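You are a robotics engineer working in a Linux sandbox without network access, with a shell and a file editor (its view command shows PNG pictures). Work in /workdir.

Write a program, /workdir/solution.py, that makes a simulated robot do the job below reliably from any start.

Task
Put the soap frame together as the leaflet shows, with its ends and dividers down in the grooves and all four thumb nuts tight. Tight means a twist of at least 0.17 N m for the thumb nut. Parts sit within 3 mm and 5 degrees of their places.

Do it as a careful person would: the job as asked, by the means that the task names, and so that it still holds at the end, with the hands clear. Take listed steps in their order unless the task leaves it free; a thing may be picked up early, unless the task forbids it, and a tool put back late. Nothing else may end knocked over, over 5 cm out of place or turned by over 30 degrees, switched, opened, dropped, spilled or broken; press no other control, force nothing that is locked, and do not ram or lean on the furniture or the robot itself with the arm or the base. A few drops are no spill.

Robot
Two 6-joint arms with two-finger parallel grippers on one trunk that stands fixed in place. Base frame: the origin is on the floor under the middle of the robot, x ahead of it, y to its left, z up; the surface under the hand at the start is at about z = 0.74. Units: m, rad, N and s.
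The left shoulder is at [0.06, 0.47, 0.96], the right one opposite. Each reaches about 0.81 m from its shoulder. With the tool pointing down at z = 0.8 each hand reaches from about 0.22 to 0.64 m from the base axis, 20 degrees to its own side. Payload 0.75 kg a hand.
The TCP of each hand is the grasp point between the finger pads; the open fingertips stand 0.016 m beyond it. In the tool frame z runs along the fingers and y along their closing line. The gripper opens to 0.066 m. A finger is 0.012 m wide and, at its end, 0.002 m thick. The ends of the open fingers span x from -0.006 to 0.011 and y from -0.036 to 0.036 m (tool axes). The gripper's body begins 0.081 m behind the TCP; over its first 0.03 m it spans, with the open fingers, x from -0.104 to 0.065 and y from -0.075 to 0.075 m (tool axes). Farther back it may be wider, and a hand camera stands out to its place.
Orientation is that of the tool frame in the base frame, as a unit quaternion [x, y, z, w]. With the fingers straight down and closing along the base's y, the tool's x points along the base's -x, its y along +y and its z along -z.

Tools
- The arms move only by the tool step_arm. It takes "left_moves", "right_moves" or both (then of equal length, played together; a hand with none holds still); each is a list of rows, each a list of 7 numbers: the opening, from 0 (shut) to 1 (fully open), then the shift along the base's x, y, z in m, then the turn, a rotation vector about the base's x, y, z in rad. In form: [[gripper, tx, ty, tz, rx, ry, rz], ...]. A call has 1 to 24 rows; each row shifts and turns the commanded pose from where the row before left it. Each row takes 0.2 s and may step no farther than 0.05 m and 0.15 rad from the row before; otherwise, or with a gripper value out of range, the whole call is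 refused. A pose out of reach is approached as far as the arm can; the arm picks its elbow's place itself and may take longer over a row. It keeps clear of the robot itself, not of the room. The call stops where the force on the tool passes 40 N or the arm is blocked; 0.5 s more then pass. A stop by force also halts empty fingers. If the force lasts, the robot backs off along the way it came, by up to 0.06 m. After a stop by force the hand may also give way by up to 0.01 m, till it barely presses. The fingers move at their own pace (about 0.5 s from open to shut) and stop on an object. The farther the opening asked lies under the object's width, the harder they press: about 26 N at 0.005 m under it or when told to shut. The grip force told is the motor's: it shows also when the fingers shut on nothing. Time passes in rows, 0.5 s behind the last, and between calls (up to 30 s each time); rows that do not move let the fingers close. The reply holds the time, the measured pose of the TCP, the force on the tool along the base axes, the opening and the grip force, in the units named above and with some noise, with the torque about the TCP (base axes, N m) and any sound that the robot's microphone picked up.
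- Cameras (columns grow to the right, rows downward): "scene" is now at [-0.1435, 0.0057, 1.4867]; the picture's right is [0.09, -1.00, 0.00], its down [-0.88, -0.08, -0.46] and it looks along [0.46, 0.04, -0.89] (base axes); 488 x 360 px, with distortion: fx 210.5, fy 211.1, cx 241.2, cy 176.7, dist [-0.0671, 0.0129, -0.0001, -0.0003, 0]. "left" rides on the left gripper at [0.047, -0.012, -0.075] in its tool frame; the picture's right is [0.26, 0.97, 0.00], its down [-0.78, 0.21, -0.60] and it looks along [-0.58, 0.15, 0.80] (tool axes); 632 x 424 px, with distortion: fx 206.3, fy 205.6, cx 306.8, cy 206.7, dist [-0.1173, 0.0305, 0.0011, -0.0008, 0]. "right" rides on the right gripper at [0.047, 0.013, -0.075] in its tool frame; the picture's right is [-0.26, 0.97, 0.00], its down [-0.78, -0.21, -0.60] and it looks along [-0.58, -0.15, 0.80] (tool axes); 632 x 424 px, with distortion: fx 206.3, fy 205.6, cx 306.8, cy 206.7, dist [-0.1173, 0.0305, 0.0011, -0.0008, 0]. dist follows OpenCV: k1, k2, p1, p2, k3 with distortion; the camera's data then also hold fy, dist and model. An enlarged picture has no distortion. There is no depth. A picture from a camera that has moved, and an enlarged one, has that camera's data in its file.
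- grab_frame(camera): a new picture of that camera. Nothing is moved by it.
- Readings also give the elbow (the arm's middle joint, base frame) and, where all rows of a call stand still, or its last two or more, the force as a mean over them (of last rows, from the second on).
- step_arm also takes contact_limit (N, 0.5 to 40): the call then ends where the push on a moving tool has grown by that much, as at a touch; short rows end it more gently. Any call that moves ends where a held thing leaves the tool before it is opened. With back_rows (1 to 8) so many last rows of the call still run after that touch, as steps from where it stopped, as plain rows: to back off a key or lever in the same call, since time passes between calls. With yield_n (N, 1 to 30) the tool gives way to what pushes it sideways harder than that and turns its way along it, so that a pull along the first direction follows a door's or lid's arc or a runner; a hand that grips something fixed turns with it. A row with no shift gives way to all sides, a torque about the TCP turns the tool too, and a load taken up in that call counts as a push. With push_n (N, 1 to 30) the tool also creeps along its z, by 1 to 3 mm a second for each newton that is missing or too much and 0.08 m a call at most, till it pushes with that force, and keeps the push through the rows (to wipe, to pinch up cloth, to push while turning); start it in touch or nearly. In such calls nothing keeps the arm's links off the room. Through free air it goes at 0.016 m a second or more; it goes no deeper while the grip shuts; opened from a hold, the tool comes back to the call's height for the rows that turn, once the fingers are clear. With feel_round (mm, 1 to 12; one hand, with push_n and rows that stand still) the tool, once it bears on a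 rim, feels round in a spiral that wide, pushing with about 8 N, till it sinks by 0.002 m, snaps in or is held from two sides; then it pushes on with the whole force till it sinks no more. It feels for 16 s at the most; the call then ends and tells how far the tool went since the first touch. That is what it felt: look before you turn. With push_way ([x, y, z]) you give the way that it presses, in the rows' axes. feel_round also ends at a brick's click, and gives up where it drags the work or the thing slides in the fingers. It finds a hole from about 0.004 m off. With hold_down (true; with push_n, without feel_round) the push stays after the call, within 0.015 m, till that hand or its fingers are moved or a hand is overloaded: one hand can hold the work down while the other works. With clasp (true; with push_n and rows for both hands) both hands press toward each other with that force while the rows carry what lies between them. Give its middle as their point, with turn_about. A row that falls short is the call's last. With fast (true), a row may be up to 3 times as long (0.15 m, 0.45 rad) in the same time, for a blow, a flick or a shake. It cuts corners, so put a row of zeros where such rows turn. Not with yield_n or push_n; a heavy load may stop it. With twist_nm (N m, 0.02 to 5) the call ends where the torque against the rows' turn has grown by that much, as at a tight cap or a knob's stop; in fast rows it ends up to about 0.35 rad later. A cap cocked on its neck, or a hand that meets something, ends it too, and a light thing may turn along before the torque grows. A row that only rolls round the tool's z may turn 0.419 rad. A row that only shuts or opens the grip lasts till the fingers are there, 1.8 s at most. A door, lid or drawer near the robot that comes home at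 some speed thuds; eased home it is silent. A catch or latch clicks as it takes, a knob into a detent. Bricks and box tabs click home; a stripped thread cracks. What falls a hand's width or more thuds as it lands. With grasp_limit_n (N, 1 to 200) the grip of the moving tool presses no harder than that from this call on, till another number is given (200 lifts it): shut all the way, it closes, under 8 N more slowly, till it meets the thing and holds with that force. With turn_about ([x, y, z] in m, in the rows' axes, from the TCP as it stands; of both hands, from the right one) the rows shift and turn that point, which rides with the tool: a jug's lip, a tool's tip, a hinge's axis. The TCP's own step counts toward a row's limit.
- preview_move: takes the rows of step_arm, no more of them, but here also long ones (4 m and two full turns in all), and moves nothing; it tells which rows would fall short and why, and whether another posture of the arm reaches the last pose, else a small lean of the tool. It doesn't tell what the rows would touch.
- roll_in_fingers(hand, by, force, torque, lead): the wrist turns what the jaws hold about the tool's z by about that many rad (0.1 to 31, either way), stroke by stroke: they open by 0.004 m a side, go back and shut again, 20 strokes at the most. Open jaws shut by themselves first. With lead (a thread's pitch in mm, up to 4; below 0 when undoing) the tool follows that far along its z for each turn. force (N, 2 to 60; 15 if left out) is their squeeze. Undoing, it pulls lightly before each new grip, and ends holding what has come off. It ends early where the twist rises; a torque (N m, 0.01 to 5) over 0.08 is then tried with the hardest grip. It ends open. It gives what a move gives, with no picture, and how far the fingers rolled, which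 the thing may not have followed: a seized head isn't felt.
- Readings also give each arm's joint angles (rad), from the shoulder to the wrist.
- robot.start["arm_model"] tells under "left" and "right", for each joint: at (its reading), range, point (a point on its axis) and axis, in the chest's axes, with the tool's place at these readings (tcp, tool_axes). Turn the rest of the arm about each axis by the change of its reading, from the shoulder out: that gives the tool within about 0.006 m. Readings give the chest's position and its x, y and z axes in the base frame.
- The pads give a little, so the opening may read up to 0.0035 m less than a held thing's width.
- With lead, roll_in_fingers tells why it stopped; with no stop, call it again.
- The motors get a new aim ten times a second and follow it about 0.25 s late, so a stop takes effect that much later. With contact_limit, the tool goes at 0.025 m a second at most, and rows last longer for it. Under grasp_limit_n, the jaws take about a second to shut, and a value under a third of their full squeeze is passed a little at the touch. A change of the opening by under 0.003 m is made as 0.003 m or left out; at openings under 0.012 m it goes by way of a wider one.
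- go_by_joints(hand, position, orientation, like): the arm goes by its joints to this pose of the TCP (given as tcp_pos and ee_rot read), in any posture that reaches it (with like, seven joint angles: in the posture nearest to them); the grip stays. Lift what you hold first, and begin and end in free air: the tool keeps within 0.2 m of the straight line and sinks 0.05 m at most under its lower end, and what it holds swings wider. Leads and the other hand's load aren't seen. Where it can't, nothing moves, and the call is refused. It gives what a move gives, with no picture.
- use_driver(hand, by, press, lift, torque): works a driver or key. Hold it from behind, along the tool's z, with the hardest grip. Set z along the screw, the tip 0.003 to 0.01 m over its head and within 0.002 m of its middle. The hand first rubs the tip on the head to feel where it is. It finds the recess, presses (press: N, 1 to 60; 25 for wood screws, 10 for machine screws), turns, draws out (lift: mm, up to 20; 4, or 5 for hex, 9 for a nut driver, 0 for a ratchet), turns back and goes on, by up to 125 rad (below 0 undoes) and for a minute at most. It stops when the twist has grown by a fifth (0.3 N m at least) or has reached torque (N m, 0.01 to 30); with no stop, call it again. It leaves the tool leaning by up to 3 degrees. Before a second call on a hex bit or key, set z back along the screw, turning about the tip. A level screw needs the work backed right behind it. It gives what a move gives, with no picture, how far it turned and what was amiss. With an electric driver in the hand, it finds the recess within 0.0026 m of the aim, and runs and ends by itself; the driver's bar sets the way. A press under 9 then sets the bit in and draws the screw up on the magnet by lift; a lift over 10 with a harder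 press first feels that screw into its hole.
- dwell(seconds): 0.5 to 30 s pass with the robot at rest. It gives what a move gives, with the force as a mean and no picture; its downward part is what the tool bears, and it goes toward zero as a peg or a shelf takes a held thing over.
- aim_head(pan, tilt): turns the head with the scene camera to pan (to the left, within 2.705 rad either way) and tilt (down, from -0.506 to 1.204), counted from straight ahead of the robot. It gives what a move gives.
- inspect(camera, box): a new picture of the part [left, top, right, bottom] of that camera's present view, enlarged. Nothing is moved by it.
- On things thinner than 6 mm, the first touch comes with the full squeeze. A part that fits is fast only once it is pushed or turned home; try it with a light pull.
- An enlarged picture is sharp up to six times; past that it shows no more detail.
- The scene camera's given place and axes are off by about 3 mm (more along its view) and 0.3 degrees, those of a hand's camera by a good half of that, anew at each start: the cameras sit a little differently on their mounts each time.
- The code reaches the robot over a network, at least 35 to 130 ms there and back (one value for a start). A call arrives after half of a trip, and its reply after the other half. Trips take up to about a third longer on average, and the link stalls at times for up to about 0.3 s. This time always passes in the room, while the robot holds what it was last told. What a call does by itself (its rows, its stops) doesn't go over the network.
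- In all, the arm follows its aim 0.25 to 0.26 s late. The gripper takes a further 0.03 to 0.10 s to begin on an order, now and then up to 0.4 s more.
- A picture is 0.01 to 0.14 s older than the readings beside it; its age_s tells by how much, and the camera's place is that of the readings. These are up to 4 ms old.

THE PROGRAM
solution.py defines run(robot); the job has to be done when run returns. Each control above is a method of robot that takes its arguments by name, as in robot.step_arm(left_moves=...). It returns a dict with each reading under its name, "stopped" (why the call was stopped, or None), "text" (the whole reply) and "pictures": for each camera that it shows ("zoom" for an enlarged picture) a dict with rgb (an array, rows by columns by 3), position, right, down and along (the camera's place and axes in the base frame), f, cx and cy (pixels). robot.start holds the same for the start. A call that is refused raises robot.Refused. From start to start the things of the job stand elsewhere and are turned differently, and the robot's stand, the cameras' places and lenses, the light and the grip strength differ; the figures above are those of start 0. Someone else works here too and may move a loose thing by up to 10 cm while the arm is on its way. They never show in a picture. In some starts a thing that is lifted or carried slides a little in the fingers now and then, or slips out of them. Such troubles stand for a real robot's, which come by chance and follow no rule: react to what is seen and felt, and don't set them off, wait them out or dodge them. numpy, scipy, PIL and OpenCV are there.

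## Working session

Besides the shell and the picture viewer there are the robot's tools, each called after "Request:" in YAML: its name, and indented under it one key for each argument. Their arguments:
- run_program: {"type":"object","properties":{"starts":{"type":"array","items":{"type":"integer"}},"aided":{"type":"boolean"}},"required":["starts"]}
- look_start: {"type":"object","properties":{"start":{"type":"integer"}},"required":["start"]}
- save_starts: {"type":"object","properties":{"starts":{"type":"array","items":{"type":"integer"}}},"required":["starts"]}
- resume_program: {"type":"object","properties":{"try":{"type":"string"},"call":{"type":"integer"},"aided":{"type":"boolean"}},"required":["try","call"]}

Start 0 reads:
time_s: 0.0
left_tcp_pos: [0.3172, 0.1552, 1.0306]
left_ee_rot: [0.002, 1.0, 0.006, -0.005]
left_contact_force: [0.3, -0.2, -0.3]
left_wrist_torque: [-0.01, -0.01, 0.0]
left_width: 0.0661
left_finger_force: 0.0
left_joint angles: [0.885, 0.173, 0.0, 1.449, 0.002, 1.538, 0.881]
left_elbow: [0.13, 0.3851, 1.245]
right_tcp_pos: [0.3319, -0.1185, 1.0051]
right_ee_rot: [-0.002, 1.0, -0.007, -0.005]
right_contact_force: [-0.3, 0.4, -0.6]
right_wrist_torque: [-0.02, 0.0, -0.01]
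right_width: 0.0661
right_finger_force: 0.1
right_joint angles: [0.913, 0.311, 0.0, 1.333, 0.0, 1.513, 0.908]
right_elbow: [0.151, -0.352, 1.227]
chest position: [-0.0, -0.0001, 0.9599]
chest axes: [[1.0, 0.0, 0.0], [0.0, 1.0, 0.0], [0.0, 0.0, 1.0]]
head pan, tilt: [0.091, 1.091]
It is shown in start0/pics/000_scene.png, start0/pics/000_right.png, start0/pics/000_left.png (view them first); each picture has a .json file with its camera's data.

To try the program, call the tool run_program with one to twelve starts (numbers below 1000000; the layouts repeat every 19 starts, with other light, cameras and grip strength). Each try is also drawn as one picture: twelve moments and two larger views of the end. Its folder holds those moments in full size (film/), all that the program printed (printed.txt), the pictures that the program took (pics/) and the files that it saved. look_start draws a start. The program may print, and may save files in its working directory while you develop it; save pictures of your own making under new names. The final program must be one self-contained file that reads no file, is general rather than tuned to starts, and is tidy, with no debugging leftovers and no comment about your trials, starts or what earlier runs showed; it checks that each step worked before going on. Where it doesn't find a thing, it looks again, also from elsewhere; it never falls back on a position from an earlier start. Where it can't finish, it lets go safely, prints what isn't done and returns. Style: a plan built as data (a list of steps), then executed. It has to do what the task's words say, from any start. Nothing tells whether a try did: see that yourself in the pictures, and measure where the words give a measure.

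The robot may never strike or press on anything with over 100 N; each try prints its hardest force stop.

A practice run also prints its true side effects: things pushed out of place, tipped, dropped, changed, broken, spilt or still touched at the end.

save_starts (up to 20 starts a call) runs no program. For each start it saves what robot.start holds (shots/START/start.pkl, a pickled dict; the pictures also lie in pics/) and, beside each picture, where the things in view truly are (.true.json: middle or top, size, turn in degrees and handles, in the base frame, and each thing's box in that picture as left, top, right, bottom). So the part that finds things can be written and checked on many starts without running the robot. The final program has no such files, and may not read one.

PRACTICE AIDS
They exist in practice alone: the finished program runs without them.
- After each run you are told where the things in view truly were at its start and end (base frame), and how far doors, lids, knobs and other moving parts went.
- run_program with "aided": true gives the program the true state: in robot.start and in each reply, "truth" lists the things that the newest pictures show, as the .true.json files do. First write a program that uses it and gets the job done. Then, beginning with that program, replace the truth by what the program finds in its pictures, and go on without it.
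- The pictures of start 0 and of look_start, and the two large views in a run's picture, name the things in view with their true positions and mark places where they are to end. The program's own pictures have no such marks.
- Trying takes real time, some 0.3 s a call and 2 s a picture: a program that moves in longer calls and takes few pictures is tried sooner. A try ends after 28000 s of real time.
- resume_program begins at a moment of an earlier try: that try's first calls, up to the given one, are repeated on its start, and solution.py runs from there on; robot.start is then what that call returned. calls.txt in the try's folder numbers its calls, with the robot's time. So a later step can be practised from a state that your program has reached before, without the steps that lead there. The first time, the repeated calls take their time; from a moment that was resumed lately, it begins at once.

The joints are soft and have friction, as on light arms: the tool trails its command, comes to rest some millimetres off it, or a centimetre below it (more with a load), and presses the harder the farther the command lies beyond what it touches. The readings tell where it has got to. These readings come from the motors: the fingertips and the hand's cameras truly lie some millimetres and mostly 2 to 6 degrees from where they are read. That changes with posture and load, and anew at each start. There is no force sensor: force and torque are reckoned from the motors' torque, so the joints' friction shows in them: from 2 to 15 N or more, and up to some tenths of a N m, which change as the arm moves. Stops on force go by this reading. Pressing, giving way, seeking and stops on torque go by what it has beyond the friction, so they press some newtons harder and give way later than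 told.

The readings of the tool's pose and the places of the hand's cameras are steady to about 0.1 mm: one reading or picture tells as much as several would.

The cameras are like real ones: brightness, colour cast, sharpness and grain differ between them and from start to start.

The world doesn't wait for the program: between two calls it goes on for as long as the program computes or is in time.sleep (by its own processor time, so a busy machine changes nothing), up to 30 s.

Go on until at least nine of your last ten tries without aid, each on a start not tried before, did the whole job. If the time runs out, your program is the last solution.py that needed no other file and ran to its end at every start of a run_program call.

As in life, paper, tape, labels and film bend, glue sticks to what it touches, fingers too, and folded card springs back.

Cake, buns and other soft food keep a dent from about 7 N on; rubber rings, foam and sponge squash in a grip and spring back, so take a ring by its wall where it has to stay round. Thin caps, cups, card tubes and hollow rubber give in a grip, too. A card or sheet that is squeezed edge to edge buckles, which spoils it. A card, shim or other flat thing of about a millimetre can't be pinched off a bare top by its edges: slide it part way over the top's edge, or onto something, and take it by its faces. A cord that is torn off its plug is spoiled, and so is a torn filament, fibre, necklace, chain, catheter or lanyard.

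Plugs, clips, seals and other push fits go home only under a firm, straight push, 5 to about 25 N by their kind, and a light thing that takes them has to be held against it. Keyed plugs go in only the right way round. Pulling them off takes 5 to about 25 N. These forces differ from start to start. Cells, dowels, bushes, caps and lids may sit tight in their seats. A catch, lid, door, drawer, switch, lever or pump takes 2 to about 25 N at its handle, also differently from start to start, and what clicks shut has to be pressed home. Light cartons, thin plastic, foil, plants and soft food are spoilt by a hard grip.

```bash
cd /workdir; ls -laR . | head -50; cat start0/pics/*.json; nproc; free -g; python3 -c "import cv2, scipy, numpy; print(cv2.__version__, scipy.__version__, numpy.__version__)"
```

```text
.:
total 16
drwxr-xr-x  4 agent agent 4096 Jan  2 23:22 .
drwxr-xr-x 22 root  root  4096 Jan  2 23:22 ..
drwxr-xr-x  2 agent agent 4096 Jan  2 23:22 pics
drwxr-xr-x  3 agent agent 4096 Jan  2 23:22 start0

./pics:
total 8
drwxr-xr-x 2 agent agent 4096 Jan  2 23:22 .
drwxr-xr-x 4 agent agent 4096 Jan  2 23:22 ..

./start0:
total 12
drwxr-xr-x 3 agent agent 4096 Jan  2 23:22 .
drwxr-xr-x 4 agent agent 4096 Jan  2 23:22 ..
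drwxr-xr-x 2 agent agent 4096 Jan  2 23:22 pics

./start0/pics:
total 916
drwxr-xr-x 2 agent agent   4096 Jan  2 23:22 .
drwxr-xr-x 3 agent agent   4096 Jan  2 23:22 ..
-rw-r--r-- 1 agent agent    277 Jan  1  1970 000_left.json
-rw-r--r-- 1 agent agent 343369 Jan  1  1970 000_left.png
-rw-r--r-- 1 agent agent    279 Jan  1  1970 000_right.json
-rw-r--r-- 1 agent agent 296115 Jan  1  1970 000_right.png
-rw-r--r-- 1 agent agent    279 Jan  1  1970 000_scene.json
-rw-r--r-- 1 agent agent 273896 Jan  1  1970 000_scene.png
{"position": [0.2712, 0.1419, 1.1054], "right": [-0.2526, 0.9675, 0.0142], "down": [0.7824, 0.1955, 0.5913], "along": [0.5693, 0.1606, -0.8063], "f": 206.3, "cx": 306.8, "cy": 206.7, "fy": 205.6, "dist": [-0.1173, 0.0305, 0.0011, -0.0008, 0], "model": "radial", "age_s": 0.037}{"position": [0.2859, -0.1066, 1.0831], "right": [0.2527, 0.9674, -0.0152], "down": [0.7819, -0.1948, 0.5922], "along": [0.5699, -0.1615, -0.8057], "f": 206.3, "cx": 306.8, "cy": 206.7, "fy": 205.6, "dist": [-0.1173, 0.0305, 0.0011, -0.0008, 0], "model": "radial", "age_s": 0.03}{"position": [-0.1435, 0.0057, 1.4867], "right": [0.0901, -0.9959, 0.0], "down": [-0.8831, -0.0799, -0.4624], "along": [0.4605, 0.0416, -0.8867], "f": 210.5, "cx": 241.2, "cy": 176.7, "fy": 211.1, "dist": [-0.0671, 0.0129, -0.0001, -0.0003, 0], "model": "radial", "age_s": 0.038}2
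               total        used        free      shared  buff/cache   available
Mem:               3           0           3           0           0           3
Swap:              0           0           0
4.12.0 1.16.1 2.3.5
```

View /workdir/start0/pics/000_scene.png

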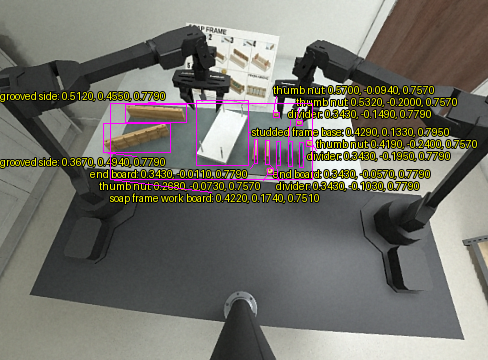

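View /workdir/start0/pics/000_right.png

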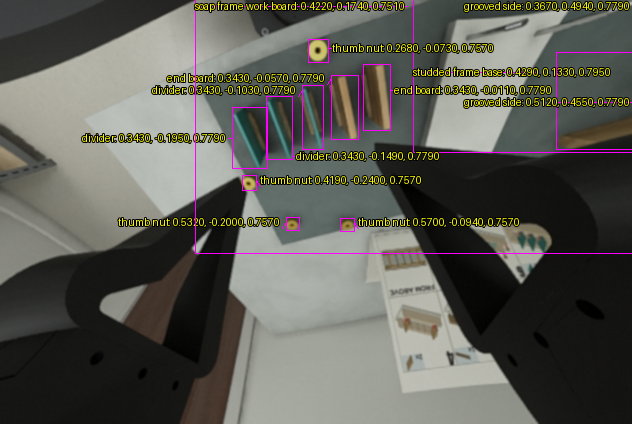

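View /workdir/start0/pics/000_left.png

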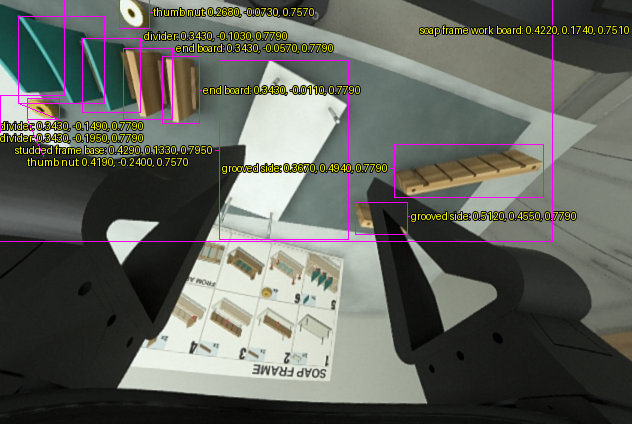

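Request:
save_starts:
  starts: [0,1,2,3,4,5,6,7,8,9,10,11,12,13,14,15,16,17,18,19]

```text
shots/0: start.pkl, pics/000_scene.true.json, pics/000_right.true.json, pics/000_left.true.json
shots/1: start.pkl, pics/000_scene.true.json, pics/000_right.true.json, pics/000_left.true.json
shots/2: start.pkl, pics/000_scene.true.json, pics/000_right.true.json, pics/000_left.true.json
shots/3: start.pkl, pics/000_scene.true.json, pics/000_right.true.json, pics/000_left.true.json
shots/4: start.pkl, pics/000_scene.true.json, pics/000_right.true.json, pics/000_left.true.json
shots/5: start.pkl, pics/000_scene.true.json, pics/000_right.true.json, pics/000_left.true.json
shots/6: start.pkl, pics/000_scene.true.json, pics/000_right.true.json, pics/000_left.true.json
shots/7: start.pkl, pics/000_scene.true.json, pics/000_right.true.json, pics/000_left.true.json
shots/8: start.pkl, pics/000_scene.true.json, pics/000_right.true.json, pics/000_left.true.json
shots/9: start.pkl, pics/000_scene.true.json, pics/000_right.true.json, pics/000_left.true.json
shots/10: start.pkl, pics/000_scene.true.json, pics/000_right.true.json, pics/000_left.true.json
shots/11: start.pkl, pics/000_scene.true.json, pics/000_right.true.json, pics/000_left.true.json
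shots/12: start.pkl, pics/000_scene.true.json, pics/000_right.true.json, pics/000_left.true.json
shots/13: start.pkl, pics/000_scene.true.json, pics/000_right.true.json, pics/000_left.true.json
shots/14: start.pkl, pics/000_scene.true.json, pics/000_right.true.json, pics/000_left.true.json
shots/15: start.pkl, pics/000_scene.true.json, pics/000_right.true.json, pics/000_left.true.json
shots/16: start.pkl, pics/000_scene.true.json, pics/000_right.true.json, pics/000_left.true.json
shots/17: start.pkl, pics/000_scene.true.json, pics/000_right.true.json, pics/000_left.true.json
shots/18: start.pkl, pics/000_scene.true.json, pics/000_right.true.json, pics/000_left.true.json
shots/19: start.pkl, pics/000_scene.true.json, pics/000_right.true.json, pics/000_left.true.json
```

Request:
look_start:
  start: 1

```text
time_s: 0.0
left_tcp_pos: [0.2829, 0.0557, 1.0539]
left_ee_rot: [0.002, 1.0, 0.007, -0.004]
left_contact_force: [0.2, 0.2, 1.0]
left_wrist_torque: [0.07, 0.03, -0.01]
left_width: 0.066
left_finger_force: 0.0
left_joint angles: [1.077, 0.421, 0.0, 1.002, 0.0, 1.735, 1.072]
left_elbow: [0.1441, 0.314, 1.2091]
right_tcp_pos: [0.346, -0.2345, 1.0854]
right_ee_rot: [-0.002, 1.0, -0.005, -0.006]
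right_contact_force: [-0.6, -0.5, -0.2]
right_wrist_torque: [0.07, 0.0, -0.01]
right_width: 0.066
right_finger_force: 0.1
right_joint angles: [0.689, 0.051, 0.0, 1.424, 0.0, 1.682, 0.686]
right_elbow: [0.1179, -0.4221, 1.2569]
chest position: [0.0001, 0.0001, 0.96]
chest axes: [[1.0, 0.0004, 0.0], [-0.0004, 1.0, 0.0], [0.0, 0.0, 1.0]]
head pan, tilt: [0.208, 0.86]
pictures: runs/002_start1/pics/000_scene.png, runs/002_start1/pics/000_right.png, runs/002_start1/pics/000_left.png
```

```bash
cd /workdir; ls shots/0 shots/0/pics; cat shots/0/pics/000_scene.true.json; python3 -c "
import pickle
d=pickle.load(open('shots/0/start.pkl','rb'))
for k,v in d.items():
    if k=='pictures':
        for c,p in v.items():
            print(c,{a:(b if a!='rgb' else b.shape) for a,b in p.items()})
    else: print(k,repr(v))
"
```

```text
shots/0:
pics
start.pkl

shots/0/pics:
000_left.json
000_left.png
000_left.true.json
000_right.json
000_right.png
000_right.true.json
000_scene.json
000_scene.png
000_scene.true.json
{"time_s": 0.0, "things": [{"name": "studded frame base", "centre": [0.429, 0.133, 0.795], "size": [0.27, 0.13, 0.093], "yaw": 165.0, "tilt": 0, "foot_top_z": [0.749, 0.842], "box": [196, 100, 248, 165]}, {"name": "grooved side", "centre": [0.367, 0.494, 0.779], "size": [0.26, 0.018, 0.06], "yaw": 115.0, "tilt": 0, "foot_top_z": [0.749, 0.809], "box": [103, 123, 170, 152]}, {"name": "grooved side", "centre": [0.512, 0.455, 0.779], "size": [0.26, 0.018, 0.06], "yaw": -90.0, "tilt": 0, "foot_top_z": [0.749, 0.809], "box": [125, 104, 186, 122]}, {"name": "end board", "centre": [0.343, -0.011, 0.779], "size": [0.009, 0.078, 0.06], "yaw": -90.0, "tilt": 0, "foot_top_z": [0.749, 0.809], "box": [254, 139, 257, 163]}, {"name": "end board", "centre": [0.343, -0.057, 0.779], "size":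 [0.009, 0.078, 0.06], "yaw": -90.0, "tilt": 0, "foot_top_z": [0.749, 0.809], "box": [265, 140, 269, 164]}, {"name": "divider", "centre": [0.343, -0.103, 0.779], "size": [0.004, 0.078, 0.06], "yaw": -90.0, "tilt": 0, "foot_top_z": [0.749, 0.809], "box": [276, 141, 280, 165]}, {"name": "divider", "centre": [0.343, -0.149, 0.779], "size": [0.004, 0.078, 0.06], "yaw": -90.0, "tilt": 0, "foot_top_z": [0.749, 0.809], "box": [288, 141, 292, 166]}, {"name": "divider", "centre": [0.343, -0.195, 0.779], "size": [0.004, 0.078, 0.06], "yaw": -90.0, "tilt": 0, "foot_top_z": [0.749, 0.809], "box": [299, 142, 303, 167]}, {"name": "thumb nut", "centre": [0.532, -0.2, 0.757], "size": [0.024, 0.024, 0.016], "yaw": -163.0, "tilt": 0, "foot_top_z": [0.749, 0.765], "box": [296, 120, 302, 125]}, {"name": "thumb nut", "centre": [0.57, -0.094, 0.757], "size": [0.024, 0.024, 0.016], "yaw": 151.0, "tilt": 0, "foot_top_z": [0.749, 0.765], "box": [273, 112, 279, 117]}, {"name": "thumb nut", "centre": [0.419, -0.24, 0.757], "size": [0.024, 0.024, 0.016], "yaw": -116.0, "tilt": 0, "foot_top_z": [0.749, 0.765], "box": [306, 140, 312, 146]}, {"name": "thumb nut", "centre": [0.268, -0.073, 0.757], "size": [0.024, 0.024, 0.016], "yaw": -89.0, "tilt": 0, "foot_top_z": [0.749, 0.765], "box": [267, 168, 273, 174]}, {"name": "soap frame work board", "centre": [0.422, 0.174, 0.751], "size": [0.84, 0.34, 0.023], "yaw": -90.0, "tilt": 0, "foot_top_z": [0.74, 0.763], "box": [110, 103, 312, 179]}]}stopped None
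text 'time_s: 0.0\nleft_tcp_pos: [0.3172, 0.1552, 1.0306]\nleft_ee_rot: [0.002, 1.0, 0.006, -0.005]\nleft_contact_force: [0.3, -0.2, -0.3]\nleft_wrist_torque: [-0.01, -0.01, 0.0]\nleft_width: 0.0661\nleft_finger_force: 0.0\nleft_joint angles: [0.885, 0.173, 0.0, 1.449, 0.002, 1.538, 0.881]\nleft_elbow: [0.13, 0.3851, 1.245]\nright_tcp_pos: [0.3319, -0.1185, 1.0051]\nright_ee_rot: [-0.002, 1.0, -0.007, -0.005]\nright_contact_force: [-0.3, 0.4, -0.6]\nright_wrist_torque: [-0.02, 0.0, -0.01]\nright_width: 0.0661\nright_finger_force: 0.1\nright_joint angles: [0.913, 0.311, 0.0, 1.333, 0.0, 1.513, 0.908]\nright_elbow: [0.151, -0.352, 1.227]\nchest position: [-0.0, -0.0001, 0.9599]\nchest axes: [[1.0, 0.0, 0.0], [0.0, 1.0, 0.0], [0.0, 0.0, 1.0]]\nhead pan, tilt: [0.091, 1.091]'
time_s 0.0
left_tcp_pos [0.3172, 0.1552, 1.0306]
left_ee_rot [0.002, 1.0, 0.006, -0.005]
left_contact_force [0.3, -0.2, -0.3]
left_wrist_torque [-0.01, -0.01, 0.0]
left_width 0.0661
left_finger_force 0.0
left_joint angles [0.885, 0.173, 0.0, 1.449, 0.002, 1.538, 0.881]
left_elbow [0.13, 0.3851, 1.245]
right_tcp_pos [0.3319, -0.1185, 1.0051]
right_ee_rot [-0.002, 1.0, -0.007, -0.005]
right_contact_force [-0.3, 0.4, -0.6]
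right_wrist_torque [-0.02, 0.0, -0.01]
right_width 0.0661
right_finger_force 0.1
right_joint angles [0.913, 0.311, 0.0, 1.333, 0.0, 1.513, 0.908]
right_elbow [0.151, -0.352, 1.227]
chest position [-0.0, -0.0001, 0.9599]
chest axes [[1.0, 0.0, 0.0], [0.0, 1.0, 0.0], [0.0, 0.0, 1.0]]
head pan, tilt [0.091, 1.091]
scene {'position': array([-0.1435,  0.0057,  1.4867]), 'right': array([ 0.0901, -0.9959,  0.    ]), 'down': array([-0.8831, -0.0799, -0.4624]), 'along': array([ 0.4605,  0.0416, -0.8867]), 'f': 210.5, 'cx': 241.2, 'cy': 176.7, 'fy': 211.1, 'dist': array([-0.0671,  0.0129, -0.0001, -0.0003,  0.    ]), 'model': 'radial', 'age_s': 0.038, 'rgb': (360, 488, 3)}
right {'position': array([ 0.2859, -0.1066,  1.0831]), 'right': array([ 0.2527,  0.9674, -0.0152]), 'down': array([ 0.7819, -0.1948,  0.5922]), 'along': array([ 0.5699, -0.1615, -0.8057]), 'f': 206.3, 'cx': 306.8, 'cy': 206.7, 'fy': 205.6, 'dist': array([-0.1173,  0.0305,  0.0011, -0.0008,  0.    ]), 'model': 'radial', 'age_s': 0.03, 'rgb': (424, 632, 3)}
left {'position': array([0.2712, 0.1419, 1.1054]), 'right': array([-0.2526,  0.9675,  0.0142]), 'down': array([0.7824, 0.1955, 0.5913]), 'along': array([ 0.5693,  0.1606, -0.8063]), 'f': 206.3, 'cx': 306.8, 'cy': 206.7, 'fy': 205.6, 'dist': array([-0.1173,  0.0305,  0.0011, -0.0008,  0.    ]), 'model': 'radial', 'age_s': 0.037, 'rgb': (424, 632, 3)}
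arm_model {'left': {'at': [0.88558, 0.17279, 0.0, 1.44793, 0.00157, 1.53694, 0.88174], 'range': [[-3.05433, 3.05433], [-1.81514, 1.22173], [0.0, 0.0], [0.03491, 3.10669], [-3.05433, 3.05433], [-1.8326, 2.19911], [-3.05433, 3.05433]], 'point': [[0.06, 0.47, -0.0481], [0.06, 0.47, 0.0], [0.06, 0.47, 0.0], [0.1298, 0.3846, 0.2853], [0.2562, 0.23, 0.2753], [0.3194, 0.1526, 0.2703], [0.3182, 0.1538, 0.1656]], 'axis': [[0.0, 0.0, -1.0], [0.7743, 0.6328, 0.0], [0.0, 0.0, 0.0], [0.7743, 0.6328, 0.0], [-0.632, 0.7734, 0.0498], [0.7743, 0.6328, -0.0015], [0.0113, -0.0114, 0.9999]], 'slides': [False, False, False, False, False, False, False], 'tcp': [0.3172, 0.1549, 0.0706], 'tool_axes': [[-0.9999, 0.003, 0.0105], [0.0032, 0.9999, 0.0114], [-0.0105, 0.0114, -0.9999]]}, 'right': {'at': [0.91263, 0.31154, 0.0, 1.33378, 0.0, 1.51355, 0.90809], 'range': [[-3.05433, 3.05433], [-1.81514, 1.22173], [0.0, 0.0], [0.03491, 3.10669], [-3.05433, 3.05433], [-1.8326, 2.19911], [-3.05433, 3.05433]], 'point': [[0.06, -0.47, -0.048], [0.06, -0.47, 0.0], [0.06, -0.47, 0.0], [0.1509, -0.3524, 0.2673], [0.2729, -0.1946, 0.2524], [0.3339, -0.1157, 0.245], [0.3328, -0.1172, 0.1402]], 'axis': [[0.0, 0.0, 1.0], [-0.7911, 0.6117, 0.0], [0.0, 0.0, 0.0], [-0.7911, 0.6117, 0.0], [0.61, 0.7889, -0.0745], [-0.7911, 0.6117, -0.0001], [-0.0105, -0.0137, -0.9999]], 'slides': [False, False, False, False, False, False, False], 'tcp': [0.3319, -0.1185, 0.0452], 'tool_axes': [[-0.9999, -0.0036, 0.0098], [-0.0037, 0.9999, -0.0137], [-0.0097, -0.0137, -0.9999]]}}
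```

View /workdir/runs/002_start1/pics/000_scene.png

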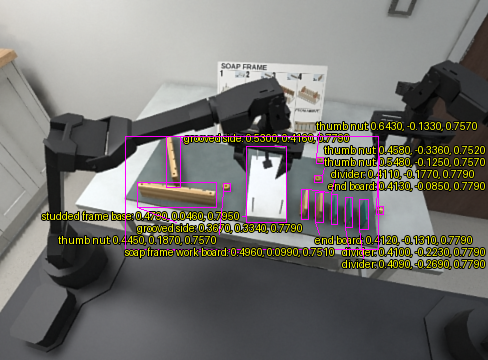

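```bash
cd /workdir; cat > tab.py <<'E'
import json,pickle,numpy as np
from PIL import Image
for s in range(20):
    T={}
    for c in ['scene','left','right']:
        for t in json.load(open(f'shots/{s}/pics/000_{c}.true.json'))['things']:
            T[(t['name'],tuple(t['centre']))]=t
    d=pickle.load(open(f'shots/{s}/start.pkl','rb'))
    print('---',s,d['left_tcp_pos'],d['right_tcp_pos'],d['head pan, tilt'],d['chest position'])
    by={}
    for (n,c),t in T.items(): by.setdefault(n,[]).append(t)
    for n,ts in by.items():
        print('  ',n[:12],ts[0]['size'],' '.join(f"({t['centre'][0]:.3f},{t['centre'][1]:.3f},{t['foot_top_z'][0]:.3f},{t['yaw']:.0f})" for t in ts))
ims=[pickle.load(open(f'shots/{s}/start.pkl','rb'))['pictures']['scene']['rgb'] for s in range(20)]
Image.fromarray(np.vstack([np.hstack(ims[i*4:i*4+4]) for i in range(5)])).save('pics/all_scene.png')
E
python3 tab.py
```

```text
--- 0 [0.3172, 0.1552, 1.0306] [0.3319, -0.1185, 1.0051] [0.091, 1.091] [-0.0, -0.0001, 0.9599]
   studded fram [0.27, 0.13, 0.093] (0.429,0.133,0.749,165)
   grooved side [0.26, 0.018, 0.06] (0.367,0.494,0.749,115) (0.512,0.455,0.749,-90)
   end board [0.009, 0.078, 0.06] (0.343,-0.011,0.749,-90) (0.343,-0.057,0.749,-90)
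   divider [0.004, 0.078, 0.06] (0.343,-0.103,0.749,-90) (0.343,-0.149,0.749,-90) (0.343,-0.195,0.749,-90)
   thumb nut [0.024, 0.024, 0.016] (0.532,-0.200,0.749,-163) (0.570,-0.094,0.749,151) (0.419,-0.240,0.749,-116) (0.268,-0.073,0.749,-89)
   soap frame w [0.84, 0.34, 0.023] (0.422,0.174,0.740,-90)
--- 1 [0.2829, 0.0557, 1.0539] [0.346, -0.2345, 1.0854] [0.208, 0.86] [0.0001, 0.0001, 0.96]
   studded fram [0.27, 0.13, 0.093] (0.479,0.046,0.749,6)
   grooved side [0.26, 0.018, 0.06] (0.367,0.334,0.749,-87) (0.530,0.416,0.749,-152)
   end board [0.009, 0.078, 0.06] (0.413,-0.085,0.749,-91) (0.412,-0.131,0.749,-91)
   divider [0.004, 0.078, 0.06] (0.411,-0.177,0.749,-91) (0.410,-0.223,0.749,-91) (0.409,-0.269,0.749,-91)
   thumb nut [0.024, 0.024, 0.016] (0.445,0.187,0.749,144) (0.548,-0.125,0.749,99) (0.458,-0.336,0.736,-1) (0.643,-0.133,0.749,-130)
   soap frame w [0.84, 0.34, 0.023] (0.496,0.099,0.740,-91)
--- 2 [0.319, 0.1521, 1.0387] [0.3362, -0.1039, 0.9869] [-0.002, 0.997] [0.0001, -0.0, 0.96]
   studded fram [0.27, 0.13, 0.093] (0.436,0.147,0.749,-88)
   grooved side [0.26, 0.018, 0.06] (0.293,0.363,0.749,-102) (0.506,0.462,0.749,-110)
   end board [0.009, 0.078, 0.06] (0.362,-0.040,0.749,-88) (0.364,-0.086,0.749,-88)
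   divider [0.004, 0.078, 0.06] (0.365,-0.132,0.749,-88) (0.367,-0.178,0.749,-88) (0.368,-0.224,0.749,-88)
   thumb nut [0.024, 0.024, 0.016] (0.587,-0.080,0.749,-166) (0.585,0.102,0.749,-98) (0.350,-0.297,0.740,33) (0.493,-0.198,0.749,-103)
   soap frame w [0.84, 0.34, 0.023] (0.436,0.147,0.740,-88)
--- 3 [0.3466, 0.2318, 1.0001] [0.2777, -0.0759, 1.0772] [0.401, 0.956] [0.0002, -0.0002, 0.9599]
   studded fram [0.27, 0.13, 0.093] (0.439,0.220,0.749,-90)
   grooved side [0.26, 0.018, 0.06] (0.404,0.531,0.749,-140) (0.592,0.319,0.749,89)
   end board [0.009, 0.078, 0.06] (0.361,0.035,0.749,-90) (0.361,-0.011,0.749,-90)
   divider [0.004, 0.078, 0.06] (0.362,-0.057,0.749,-90) (0.362,-0.103,0.749,-90) (0.362,-0.149,0.749,-90)
   thumb nut [0.024, 0.024, 0.016] (0.574,0.027,0.749,38) (0.280,0.066,0.749,58) (0.282,-0.209,0.735,-172) (0.443,-0.171,0.749,-16)
   soap frame w [0.84, 0.34, 0.023] (0.439,0.220,0.740,-90)
   soap frame l [0.42, 0.193, 0.265] (0.744,0.125,0.740,-84)
--- 4 [0.363, 0.2051, 0.9909] [0.3399, -0.0903, 1.024] [0.414, 0.916] [0.0001, 0.0, 0.9601]
   studded fram [0.27, 0.13, 0.093] (0.378,0.207,0.749,-115)
   grooved side [0.26, 0.018, 0.06] (0.427,0.489,0.749,-25) (0.550,0.245,0.749,102)
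   end board [0.009, 0.078, 0.06] (0.345,-0.036,0.749,-91) (0.344,-0.082,0.749,-91)
   divider [0.004, 0.078, 0.06] (0.343,-0.128,0.749,-91) (0.343,-0.174,0.749,-91) (0.342,-0.220,0.749,-91)
   thumb nut [0.024, 0.024, 0.016] (0.539,-0.217,0.749,83) (0.559,-0.075,0.749,122) (0.546,-0.021,0.749,-68) (0.292,0.000,0.749,-48)
   soap frame w [0.84, 0.34, 0.023] (0.427,0.148,0.740,-91)
   soap frame l [0.42, 0.193, 0.265] (0.765,0.202,0.740,-85)
--- 5 [0.3508, 0.0225, 0.9629] [0.3062, -0.3527, 1.0635] [0.171, 1.038] [-0.0001, -0.0002, 0.9599]
   studded fram [0.27, 0.13, 0.093] (0.428,0.033,0.749,-90)
   grooved side [0.26, 0.018, 0.06] (0.410,0.381,0.749,140) (0.543,0.283,0.749,-90)
   end board [0.009, 0.078, 0.06] (0.348,-0.152,0.749,-90) (0.349,-0.198,0.749,-90)
   divider [0.004, 0.078, 0.06] (0.349,-0.244,0.749,-90) (0.349,-0.290,0.749,-90) (0.349,-0.336,0.749,-90)
   thumb nut [0.024, 0.024, 0.016] (0.564,-0.055,0.749,159) (0.324,-0.365,0.749,-95) (0.280,-0.396,0.732,-152) (0.527,-0.367,0.749,-5)
   soap frame w [0.84, 0.34, 0.023] (0.428,0.033,0.740,-90)
   soap frame l [0.42, 0.193, 0.265] (0.732,0.162,0.740,-95)
--- 6 [0.3418, 0.2401, 1.051] [0.2758, -0.0835, 1.0495] [0.155, 0.951] [-0.0, 0.0001, 0.9598]
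   studded fram [0.27, 0.13, 0.093] (0.487,0.215,0.749,92)
   grooved side [0.26, 0.018, 0.06] (0.342,0.476,0.749,108) (0.561,0.478,0.749,-151)
   end board [0.009, 0.078, 0.06] (0.361,-0.022,0.749,-90) (0.361,-0.068,0.749,-90)
   divider [0.004, 0.078, 0.06] (0.361,-0.114,0.749,-90) (0.361,-0.160,0.749,-90) (0.361,-0.206,0.749,-90)
   thumb nut [0.024, 0.024, 0.016] (0.280,-0.107,0.749,-137) (0.338,0.108,0.749,-10) (0.556,0.016,0.749,-144) (0.386,-0.292,0.740,102)
   soap frame w [0.84, 0.34, 0.023] (0.442,0.162,0.740,-90)
--- 7 [0.369, 0.2914, 1.0232] [0.3494, -0.0377, 0.9639] [0.222, 0.826] [-0.0, -0.0, 0.9601]
   studded fram [0.27, 0.13, 0.093] (0.392,0.185,0.749,-89)
   grooved side [0.26, 0.018, 0.06] (0.271,0.432,0.749,-89) (0.448,0.495,0.749,66)
   end board [0.009, 0.078, 0.06] (0.317,-0.002,0.749,-89) (0.318,-0.048,0.749,-89)
   divider [0.004, 0.078, 0.06] (0.319,-0.094,0.749,-89) (0.320,-0.140,0.749,-89) (0.321,-0.186,0.749,-89)
   thumb nut [0.024, 0.024, 0.016] (0.500,0.330,0.749,147) (0.491,0.183,0.749,-161) (0.520,-0.010,0.749,-84) (0.513,-0.056,0.749,-115)
   soap frame w [0.84, 0.34, 0.023] (0.392,0.185,0.740,-89)
   soap frame l [0.42, 0.193, 0.265] (0.726,0.102,0.740,-90)
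--- 8 [0.3207, 0.1481, 1.0551] [0.2665, -0.1102, 1.0737] [0.281, 1.082] [0.0, 0.0, 0.96]
   studded fram [0.27, 0.13, 0.093] (0.361,0.103,0.749,-176)
   grooved side [0.26, 0.018, 0.06] (0.245,0.456,0.749,94) (0.359,0.335,0.749,-68)
   end board [0.009, 0.078, 0.06] (0.304,-0.013,0.749,-90) (0.304,-0.059,0.749,-90)
   divider [0.004, 0.078, 0.06] (0.304,-0.105,0.749,-90) (0.305,-0.151,0.749,-90) (0.305,-0.197,0.749,-90)
   thumb nut [0.024, 0.024, 0.016] (0.393,-0.059,0.749,21) (0.492,-0.134,0.749,172) (0.528,0.160,0.749,39) (0.487,-0.196,0.749,-105)
   soap frame w [0.84, 0.34, 0.023] (0.383,0.172,0.740,-90)
--- 9 [0.2664, 0.1119, 1.0757] [0.3156, -0.1576, 1.0373] [0.0, 1.049] [-0.0001, -0.0002, 0.9599]
   studded fram [0.27, 0.13, 0.093] (0.399,0.066,0.749,171)
   grooved side [0.26, 0.018, 0.06] (0.389,0.348,0.749,-13) (0.557,0.444,0.749,11)
   end board [0.009, 0.078, 0.06] (0.351,-0.074,0.749,-90) (0.351,-0.120,0.749,-90)
   divider [0.004, 0.078, 0.06] (0.351,-0.166,0.749,-90) (0.352,-0.212,0.749,-90) (0.352,-0.258,0.749,-90)
   thumb nut [0.024, 0.024, 0.016] (0.434,-0.263,0.749,-23) (0.575,0.015,0.749,-152) (0.558,-0.155,0.749,172) (0.542,-0.068,0.749,-59)
   soap frame w [0.84, 0.34, 0.023] (0.429,0.111,0.740,-90)
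--- 10 [0.3247, 0.1393, 1.0403] [0.2641, -0.1159, 1.088] [0.262, 0.911] [-0.0, 0.0001, 0.9599]
   studded fram [0.27, 0.13, 0.093] (0.384,0.208,0.749,-90)
   grooved side [0.26, 0.018, 0.06] (0.237,0.313,0.749,-96) (0.522,0.507,0.749,17)
   end board [0.009, 0.078, 0.06] (0.304,0.023,0.749,-90) (0.305,-0.023,0.749,-90)
   divider [0.004, 0.078, 0.06] (0.305,-0.069,0.749,-90) (0.305,-0.115,0.749,-90) (0.305,-0.161,0.749,-90)
   thumb nut [0.024, 0.024, 0.016] (0.554,-0.071,0.749,73) (0.505,-0.221,0.738,-154) (0.482,0.128,0.749,-24) (0.512,0.069,0.749,-64)
   soap frame w [0.84, 0.34, 0.023] (0.384,0.208,0.740,-90)
   soap frame l [0.42, 0.193, 0.265] (0.709,0.085,0.740,-86)
--- 11 [0.3451, 0.0697, 1.0213] [0.4184, -0.2938, 1.0219] [0.073, 0.801] [0.0001, 0.0001, 0.9599]
   studded fram [0.27, 0.13, 0.093] (0.389,0.084,0.749,95)
   grooved side [0.26, 0.018, 0.06] (0.483,0.391,0.749,87) (0.547,0.303,0.749,-88)
   end board [0.009, 0.078, 0.06] (0.365,-0.138,0.749,-88) (0.367,-0.183,0.749,-88)
   divider [0.004, 0.078, 0.06] (0.368,-0.229,0.749,-88) (0.370,-0.275,0.749,-88) (0.371,-0.321,0.749,-88)
   thumb nut [0.024, 0.024, 0.016] (0.535,0.074,0.749,-130) (0.574,-0.242,0.749,-140) (0.549,-0.318,0.749,145) (0.301,-0.351,0.749,-56)
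   soap frame w [0.84, 0.34, 0.023] (0.440,0.050,0.740,-88)
--- 12 [0.2999, 0.187, 1.0763] [0.3321, -0.1166, 1.0264] [0.422, 0.946] [0.0, 0.0, 0.9602]
   studded fram [0.27, 0.13, 0.093] (0.412,0.237,0.749,81)
   grooved side [0.26, 0.018, 0.06] (0.413,0.566,0.749,-80) (0.599,0.564,0.749,134)
   end board [0.009, 0.078, 0.06] (0.373,0.055,0.749,-90) (0.373,0.009,0.749,-90)
   divider [0.004, 0.078, 0.06] (0.373,-0.037,0.749,-90) (0.373,-0.083,0.749,-90) (0.373,-0.129,0.749,-90)
   thumb nut [0.024, 0.024, 0.016] (0.605,0.159,0.749,-88) (0.326,-0.190,0.739,175) (0.564,0.109,0.749,-165) (0.596,-0.074,0.749,81)
   soap frame w [0.84, 0.34, 0.023] (0.453,0.240,0.740,-90)
--- 13 [0.3228, 0.1445, 1.0547] [0.3657, -0.1998, 1.0359] [0.223, 1.0] [-0.0001, -0.0001, 0.9602]
   studded fram [0.27, 0.13, 0.093] (0.414,0.119,0.749,15)
   grooved side [0.26, 0.018, 0.06] (0.393,0.282,0.749,7) (0.513,0.450,0.749,171)
   end board [0.009, 0.078, 0.06] (0.348,-0.072,0.749,-91) (0.347,-0.118,0.749,-91)
   divider [0.004, 0.078, 0.06] (0.347,-0.164,0.749,-91) (0.346,-0.210,0.749,-91) (0.346,-0.256,0.749,-91)
   thumb nut [0.024, 0.024, 0.016] (0.403,-0.305,0.749,110) (0.581,-0.106,0.749,141) (0.528,-0.027,0.749,59) (0.343,-0.302,0.749,131)
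   soap frame w [0.84, 0.34, 0.023] (0.430,0.112,0.740,-91)
--- 14 [0.2863, 0.0326, 1.047] [0.4188, -0.3962, 1.0782] [0.19, 0.85] [0.0, -0.0001, 0.9599]
   studded fram [0.27, 0.13, 0.093] (0.394,0.005,0.749,-175)
   grooved side [0.26, 0.018, 0.06] (0.438,0.326,0.749,-121) (0.286,0.227,0.749,-94)
   end board [0.009, 0.078, 0.06] (0.348,-0.124,0.749,-90) (0.348,-0.170,0.749,-90)
   divider [0.004, 0.078, 0.06] (0.348,-0.216,0.749,-90) (0.348,-0.262,0.749,-90) (0.347,-0.308,0.749,-90)
   thumb nut [0.024, 0.024, 0.016] (0.386,-0.386,0.740,13) (0.539,-0.191,0.749,-133) (0.437,-0.136,0.749,-93) (0.519,-0.352,0.749,175)
   soap frame w [0.84, 0.34, 0.023] (0.430,0.061,0.740,-90)
--- 15 [0.3306, 0.1222, 1.0005] [0.3497, -0.2277, 1.0351] [0.314, 0.939] [-0.0, 0.0002, 0.96]
   studded fram [0.27, 0.13, 0.093] (0.525,0.108,0.749,88)
   grooved side [0.26, 0.018, 0.06] (0.400,0.397,0.749,103) (0.586,0.412,0.749,11)
   end board [0.009, 0.078, 0.06] (0.348,-0.097,0.749,-90) (0.348,-0.143,0.749,-90)
   divider [0.004, 0.078, 0.06] (0.347,-0.189,0.749,-90) (0.347,-0.235,0.749,-90) (0.347,-0.281,0.749,-90)
   thumb nut [0.024, 0.024, 0.016] (0.324,0.138,0.749,-66) (0.397,-0.043,0.749,13) (0.529,-0.120,0.749,-60) (0.267,-0.280,0.749,109)
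   soap frame w [0.84, 0.34, 0.023] (0.429,0.088,0.740,-90)
--- 16 [0.367, 0.1995, 1.0434] [0.3343, -0.1119, 1.044] [0.218, 0.934] [-0.0001, 0.0001, 0.96]
   studded fram [0.27, 0.13, 0.093] (0.493,0.173,0.749,-114)
   grooved side [0.26, 0.018, 0.06] (0.328,0.433,0.749,-89) (0.455,0.499,0.749,78)
   end board [0.009, 0.078, 0.06] (0.367,-0.002,0.749,-89) (0.367,-0.048,0.749,-89)
   divider [0.004, 0.078, 0.06] (0.367,-0.094,0.749,-89) (0.368,-0.140,0.749,-89) (0.368,-0.186,0.749,-89)
   thumb nut [0.024, 0.024, 0.016] (0.529,-0.048,0.749,6) (0.469,-0.130,0.749,96) (0.298,-0.061,0.749,4) (0.548,-0.148,0.749,136)
   soap frame w [0.84, 0.34, 0.023] (0.445,0.184,0.740,-89)
   soap frame l [0.42, 0.193, 0.265] (0.763,0.161,0.740,-97)
--- 17 [0.2959, 0.1932, 1.0922] [0.3354, -0.1066, 1.0299] [0.035, 0.937] [0.0, -0.0002, 0.96]
   studded fram [0.27, 0.13, 0.093] (0.441,0.222,0.749,-18)
   grooved side [0.26, 0.018, 0.06] (0.444,0.499,0.749,94) (0.529,0.492,0.749,-106)
   end board [0.009, 0.078, 0.06] (0.389,0.000,0.749,-90) (0.389,-0.046,0.749,-90)
   divider [0.004, 0.078, 0.06] (0.389,-0.092,0.749,-90) (0.389,-0.138,0.749,-90) (0.389,-0.184,0.749,-90)
   thumb nut [0.024, 0.024, 0.016] (0.591,-0.069,0.749,35) (0.537,-0.100,0.749,-53) (0.353,0.066,0.749,-30) (0.576,-0.204,0.749,93)
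   soap frame w [0.84, 0.34, 0.023] (0.468,0.185,0.740,-90)
--- 18 [0.2878, 0.0174, 1.0458] [0.3917, -0.2757, 1.0095] [0.087, 0.955] [-0.0001, -0.0, 0.96]
   studded fram [0.27, 0.13, 0.093] (0.415,0.066,0.749,-172)
   grooved side [0.26, 0.018, 0.06] (0.351,0.342,0.749,-90) (0.486,0.317,0.749,-55)
   end board [0.009, 0.078, 0.06] (0.356,-0.122,0.749,-90) (0.356,-0.168,0.749,-90)
   divider [0.004, 0.078, 0.06] (0.357,-0.214,0.749,-90) (0.357,-0.260,0.749,-90) (0.357,-0.306,0.749,-90)
   thumb nut [0.024, 0.024, 0.016] (0.581,-0.135,0.749,124) (0.557,-0.307,0.749,102) (0.434,-0.258,0.749,-131) (0.569,-0.247,0.749,-98)
   soap frame w [0.84, 0.34, 0.023] (0.435,0.064,0.740,-90)
--- 19 [0.3684, 0.1953, 0.9923] [0.3318, -0.1195, 1.0228] [0.208, 0.771] [0.0, -0.0001, 0.9601]
   studded fram [0.27, 0.13, 0.093] (0.429,0.133,0.749,165)
   grooved side [0.26, 0.018, 0.06] (0.367,0.494,0.749,115) (0.512,0.455,0.749,-90)
   end board [0.009, 0.078, 0.06] (0.343,-0.011,0.749,-90) (0.343,-0.057,0.749,-90)
   divider [0.004, 0.078, 0.06] (0.343,-0.103,0.749,-90) (0.343,-0.149,0.749,-90) (0.343,-0.195,0.749,-90)
   thumb nut [0.024, 0.024, 0.016] (0.532,-0.200,0.749,-163) (0.570,-0.094,0.749,151) (0.419,-0.240,0.749,-116) (0.268,-0.073,0.749,-89)
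   soap frame w [0.84, 0.34, 0.023] (0.422,0.174,0.740,-90)
   soap frame l [0.42, 0.193, 0.265] (0.758,0.142,0.740,-100)
```

View /workdir/pics/all_scene.png

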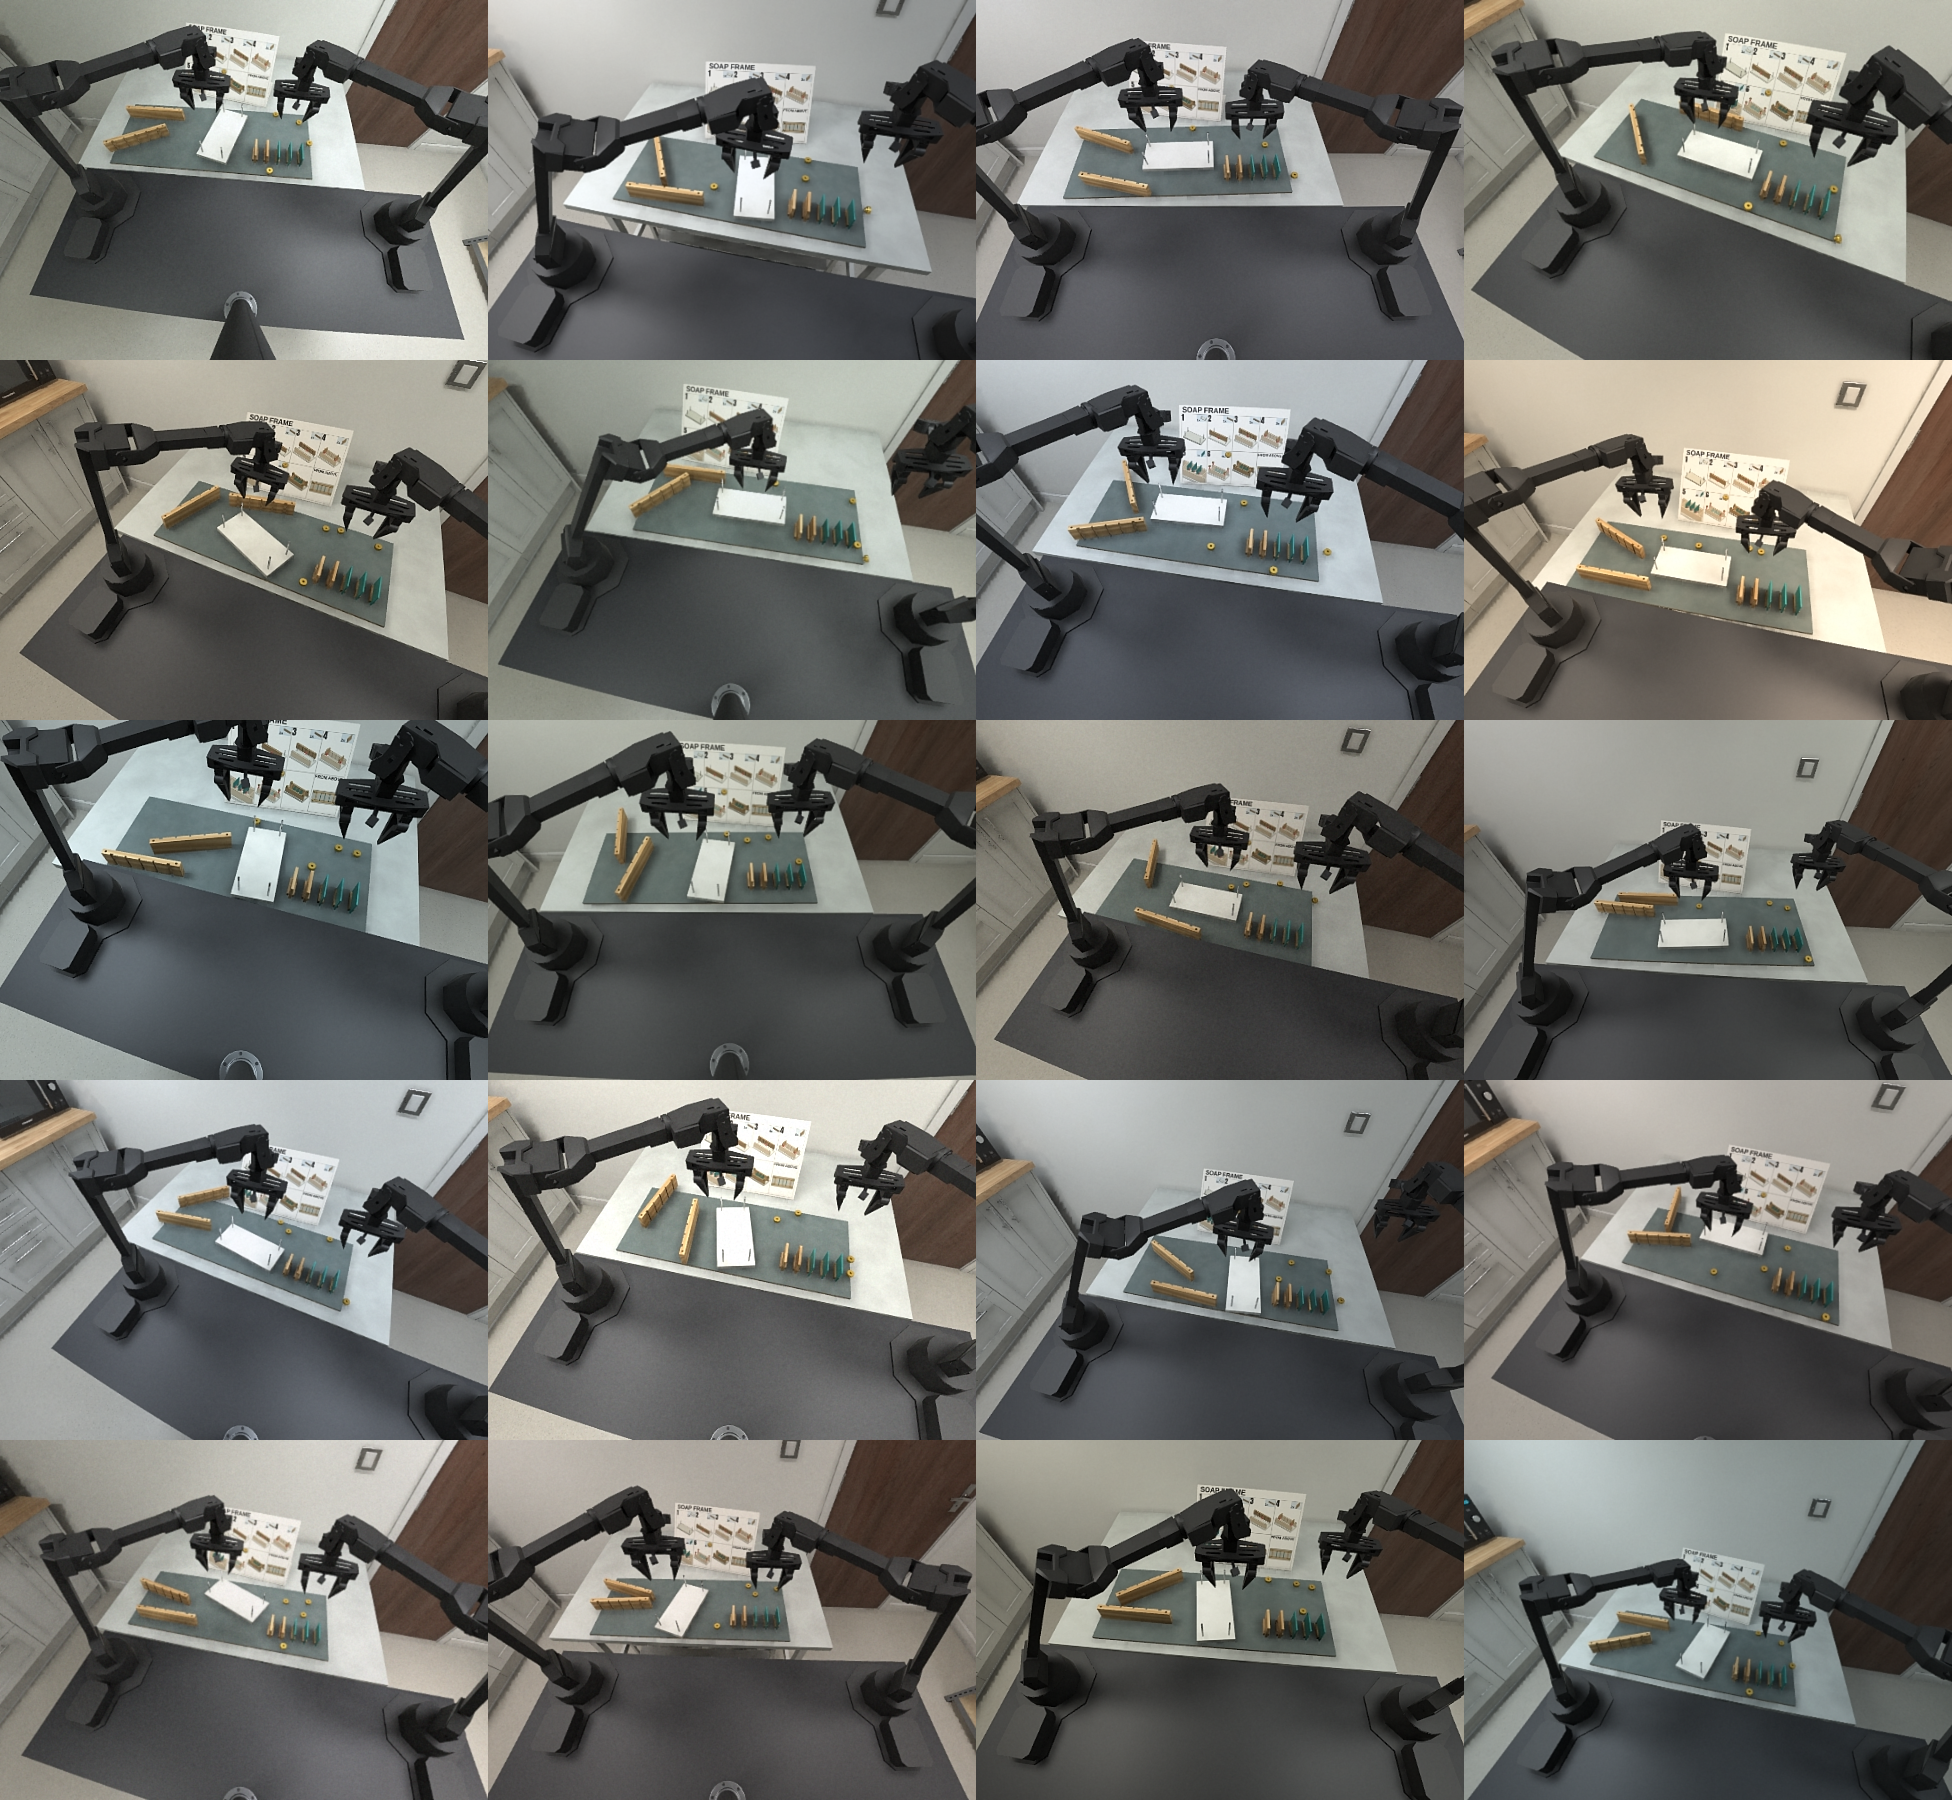

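```bash
cd /workdir; cat > solution.py <<'E'
import numpy as np, pickle, time
def run(robot):
    s=robot.start
    print(s.keys())
    print(s.get('truth'))
    L=np.array(s['left_tcp_pos']);R=np.array(s['right_tcp_pos'])
    dl=(np.array([0.25,0.62,1.05])-L)/12; dr=(np.array([0.25,-0.55,1.05])-R)/12
    r=robot.step_arm(left_moves=[[1,*dl,0,0,0]]*12,right_moves=[[1,*dr,0,0,0]]*12)
    print(r['text']); print(r.keys(), r['pictures'].keys())
    r=robot.aim_head(pan=0.15,tilt=0.8)
    print(r['text']); print(r.keys(), r['pictures'].keys())
    r=robot.grab_frame(camera='scene')
    print(r['text'])
    cam=r['pictures']['scene']
    def proj(p):
        d=np.array(p)-cam['position']; x=d@cam['right']/(d@cam['along']); y=d@cam['down']/(d@cam['along'])
        r2=x*x+y*y; k=1+cam['dist'][0]*r2+cam['dist'][1]*r2*r2
        return cam['cx']+cam['f']*x*k, cam['cy']+cam['fy']*y*k
    out=[]
    def zoom(p,w):
        u,v=proj(p)
        r=robot.inspect(camera='scene',box=[int(u-w/2),int(v-w*0.37),int(u+w/2),int(v+w*0.37)])
        z=r['pictures']['zoom']
        print(r['text'],{a:(b if a!='rgb' else b.shape) for a,b in z.items()})
    zoom([0.75,0.14,0.87],120)
    zoom([0.76,0.24,0.93],60)
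    zoom([0.76,0.04,0.93],60)
    zoom([0.72,0.24,0.81],60)
    zoom([0.72,0.04,0.81],60)
    zoom([0.43,0.133,0.79],80)
    zoom([0.43,0.47,0.79],80)
    zoom([0.36,-0.12,0.79],80)
E
```

```text
(no output)
```

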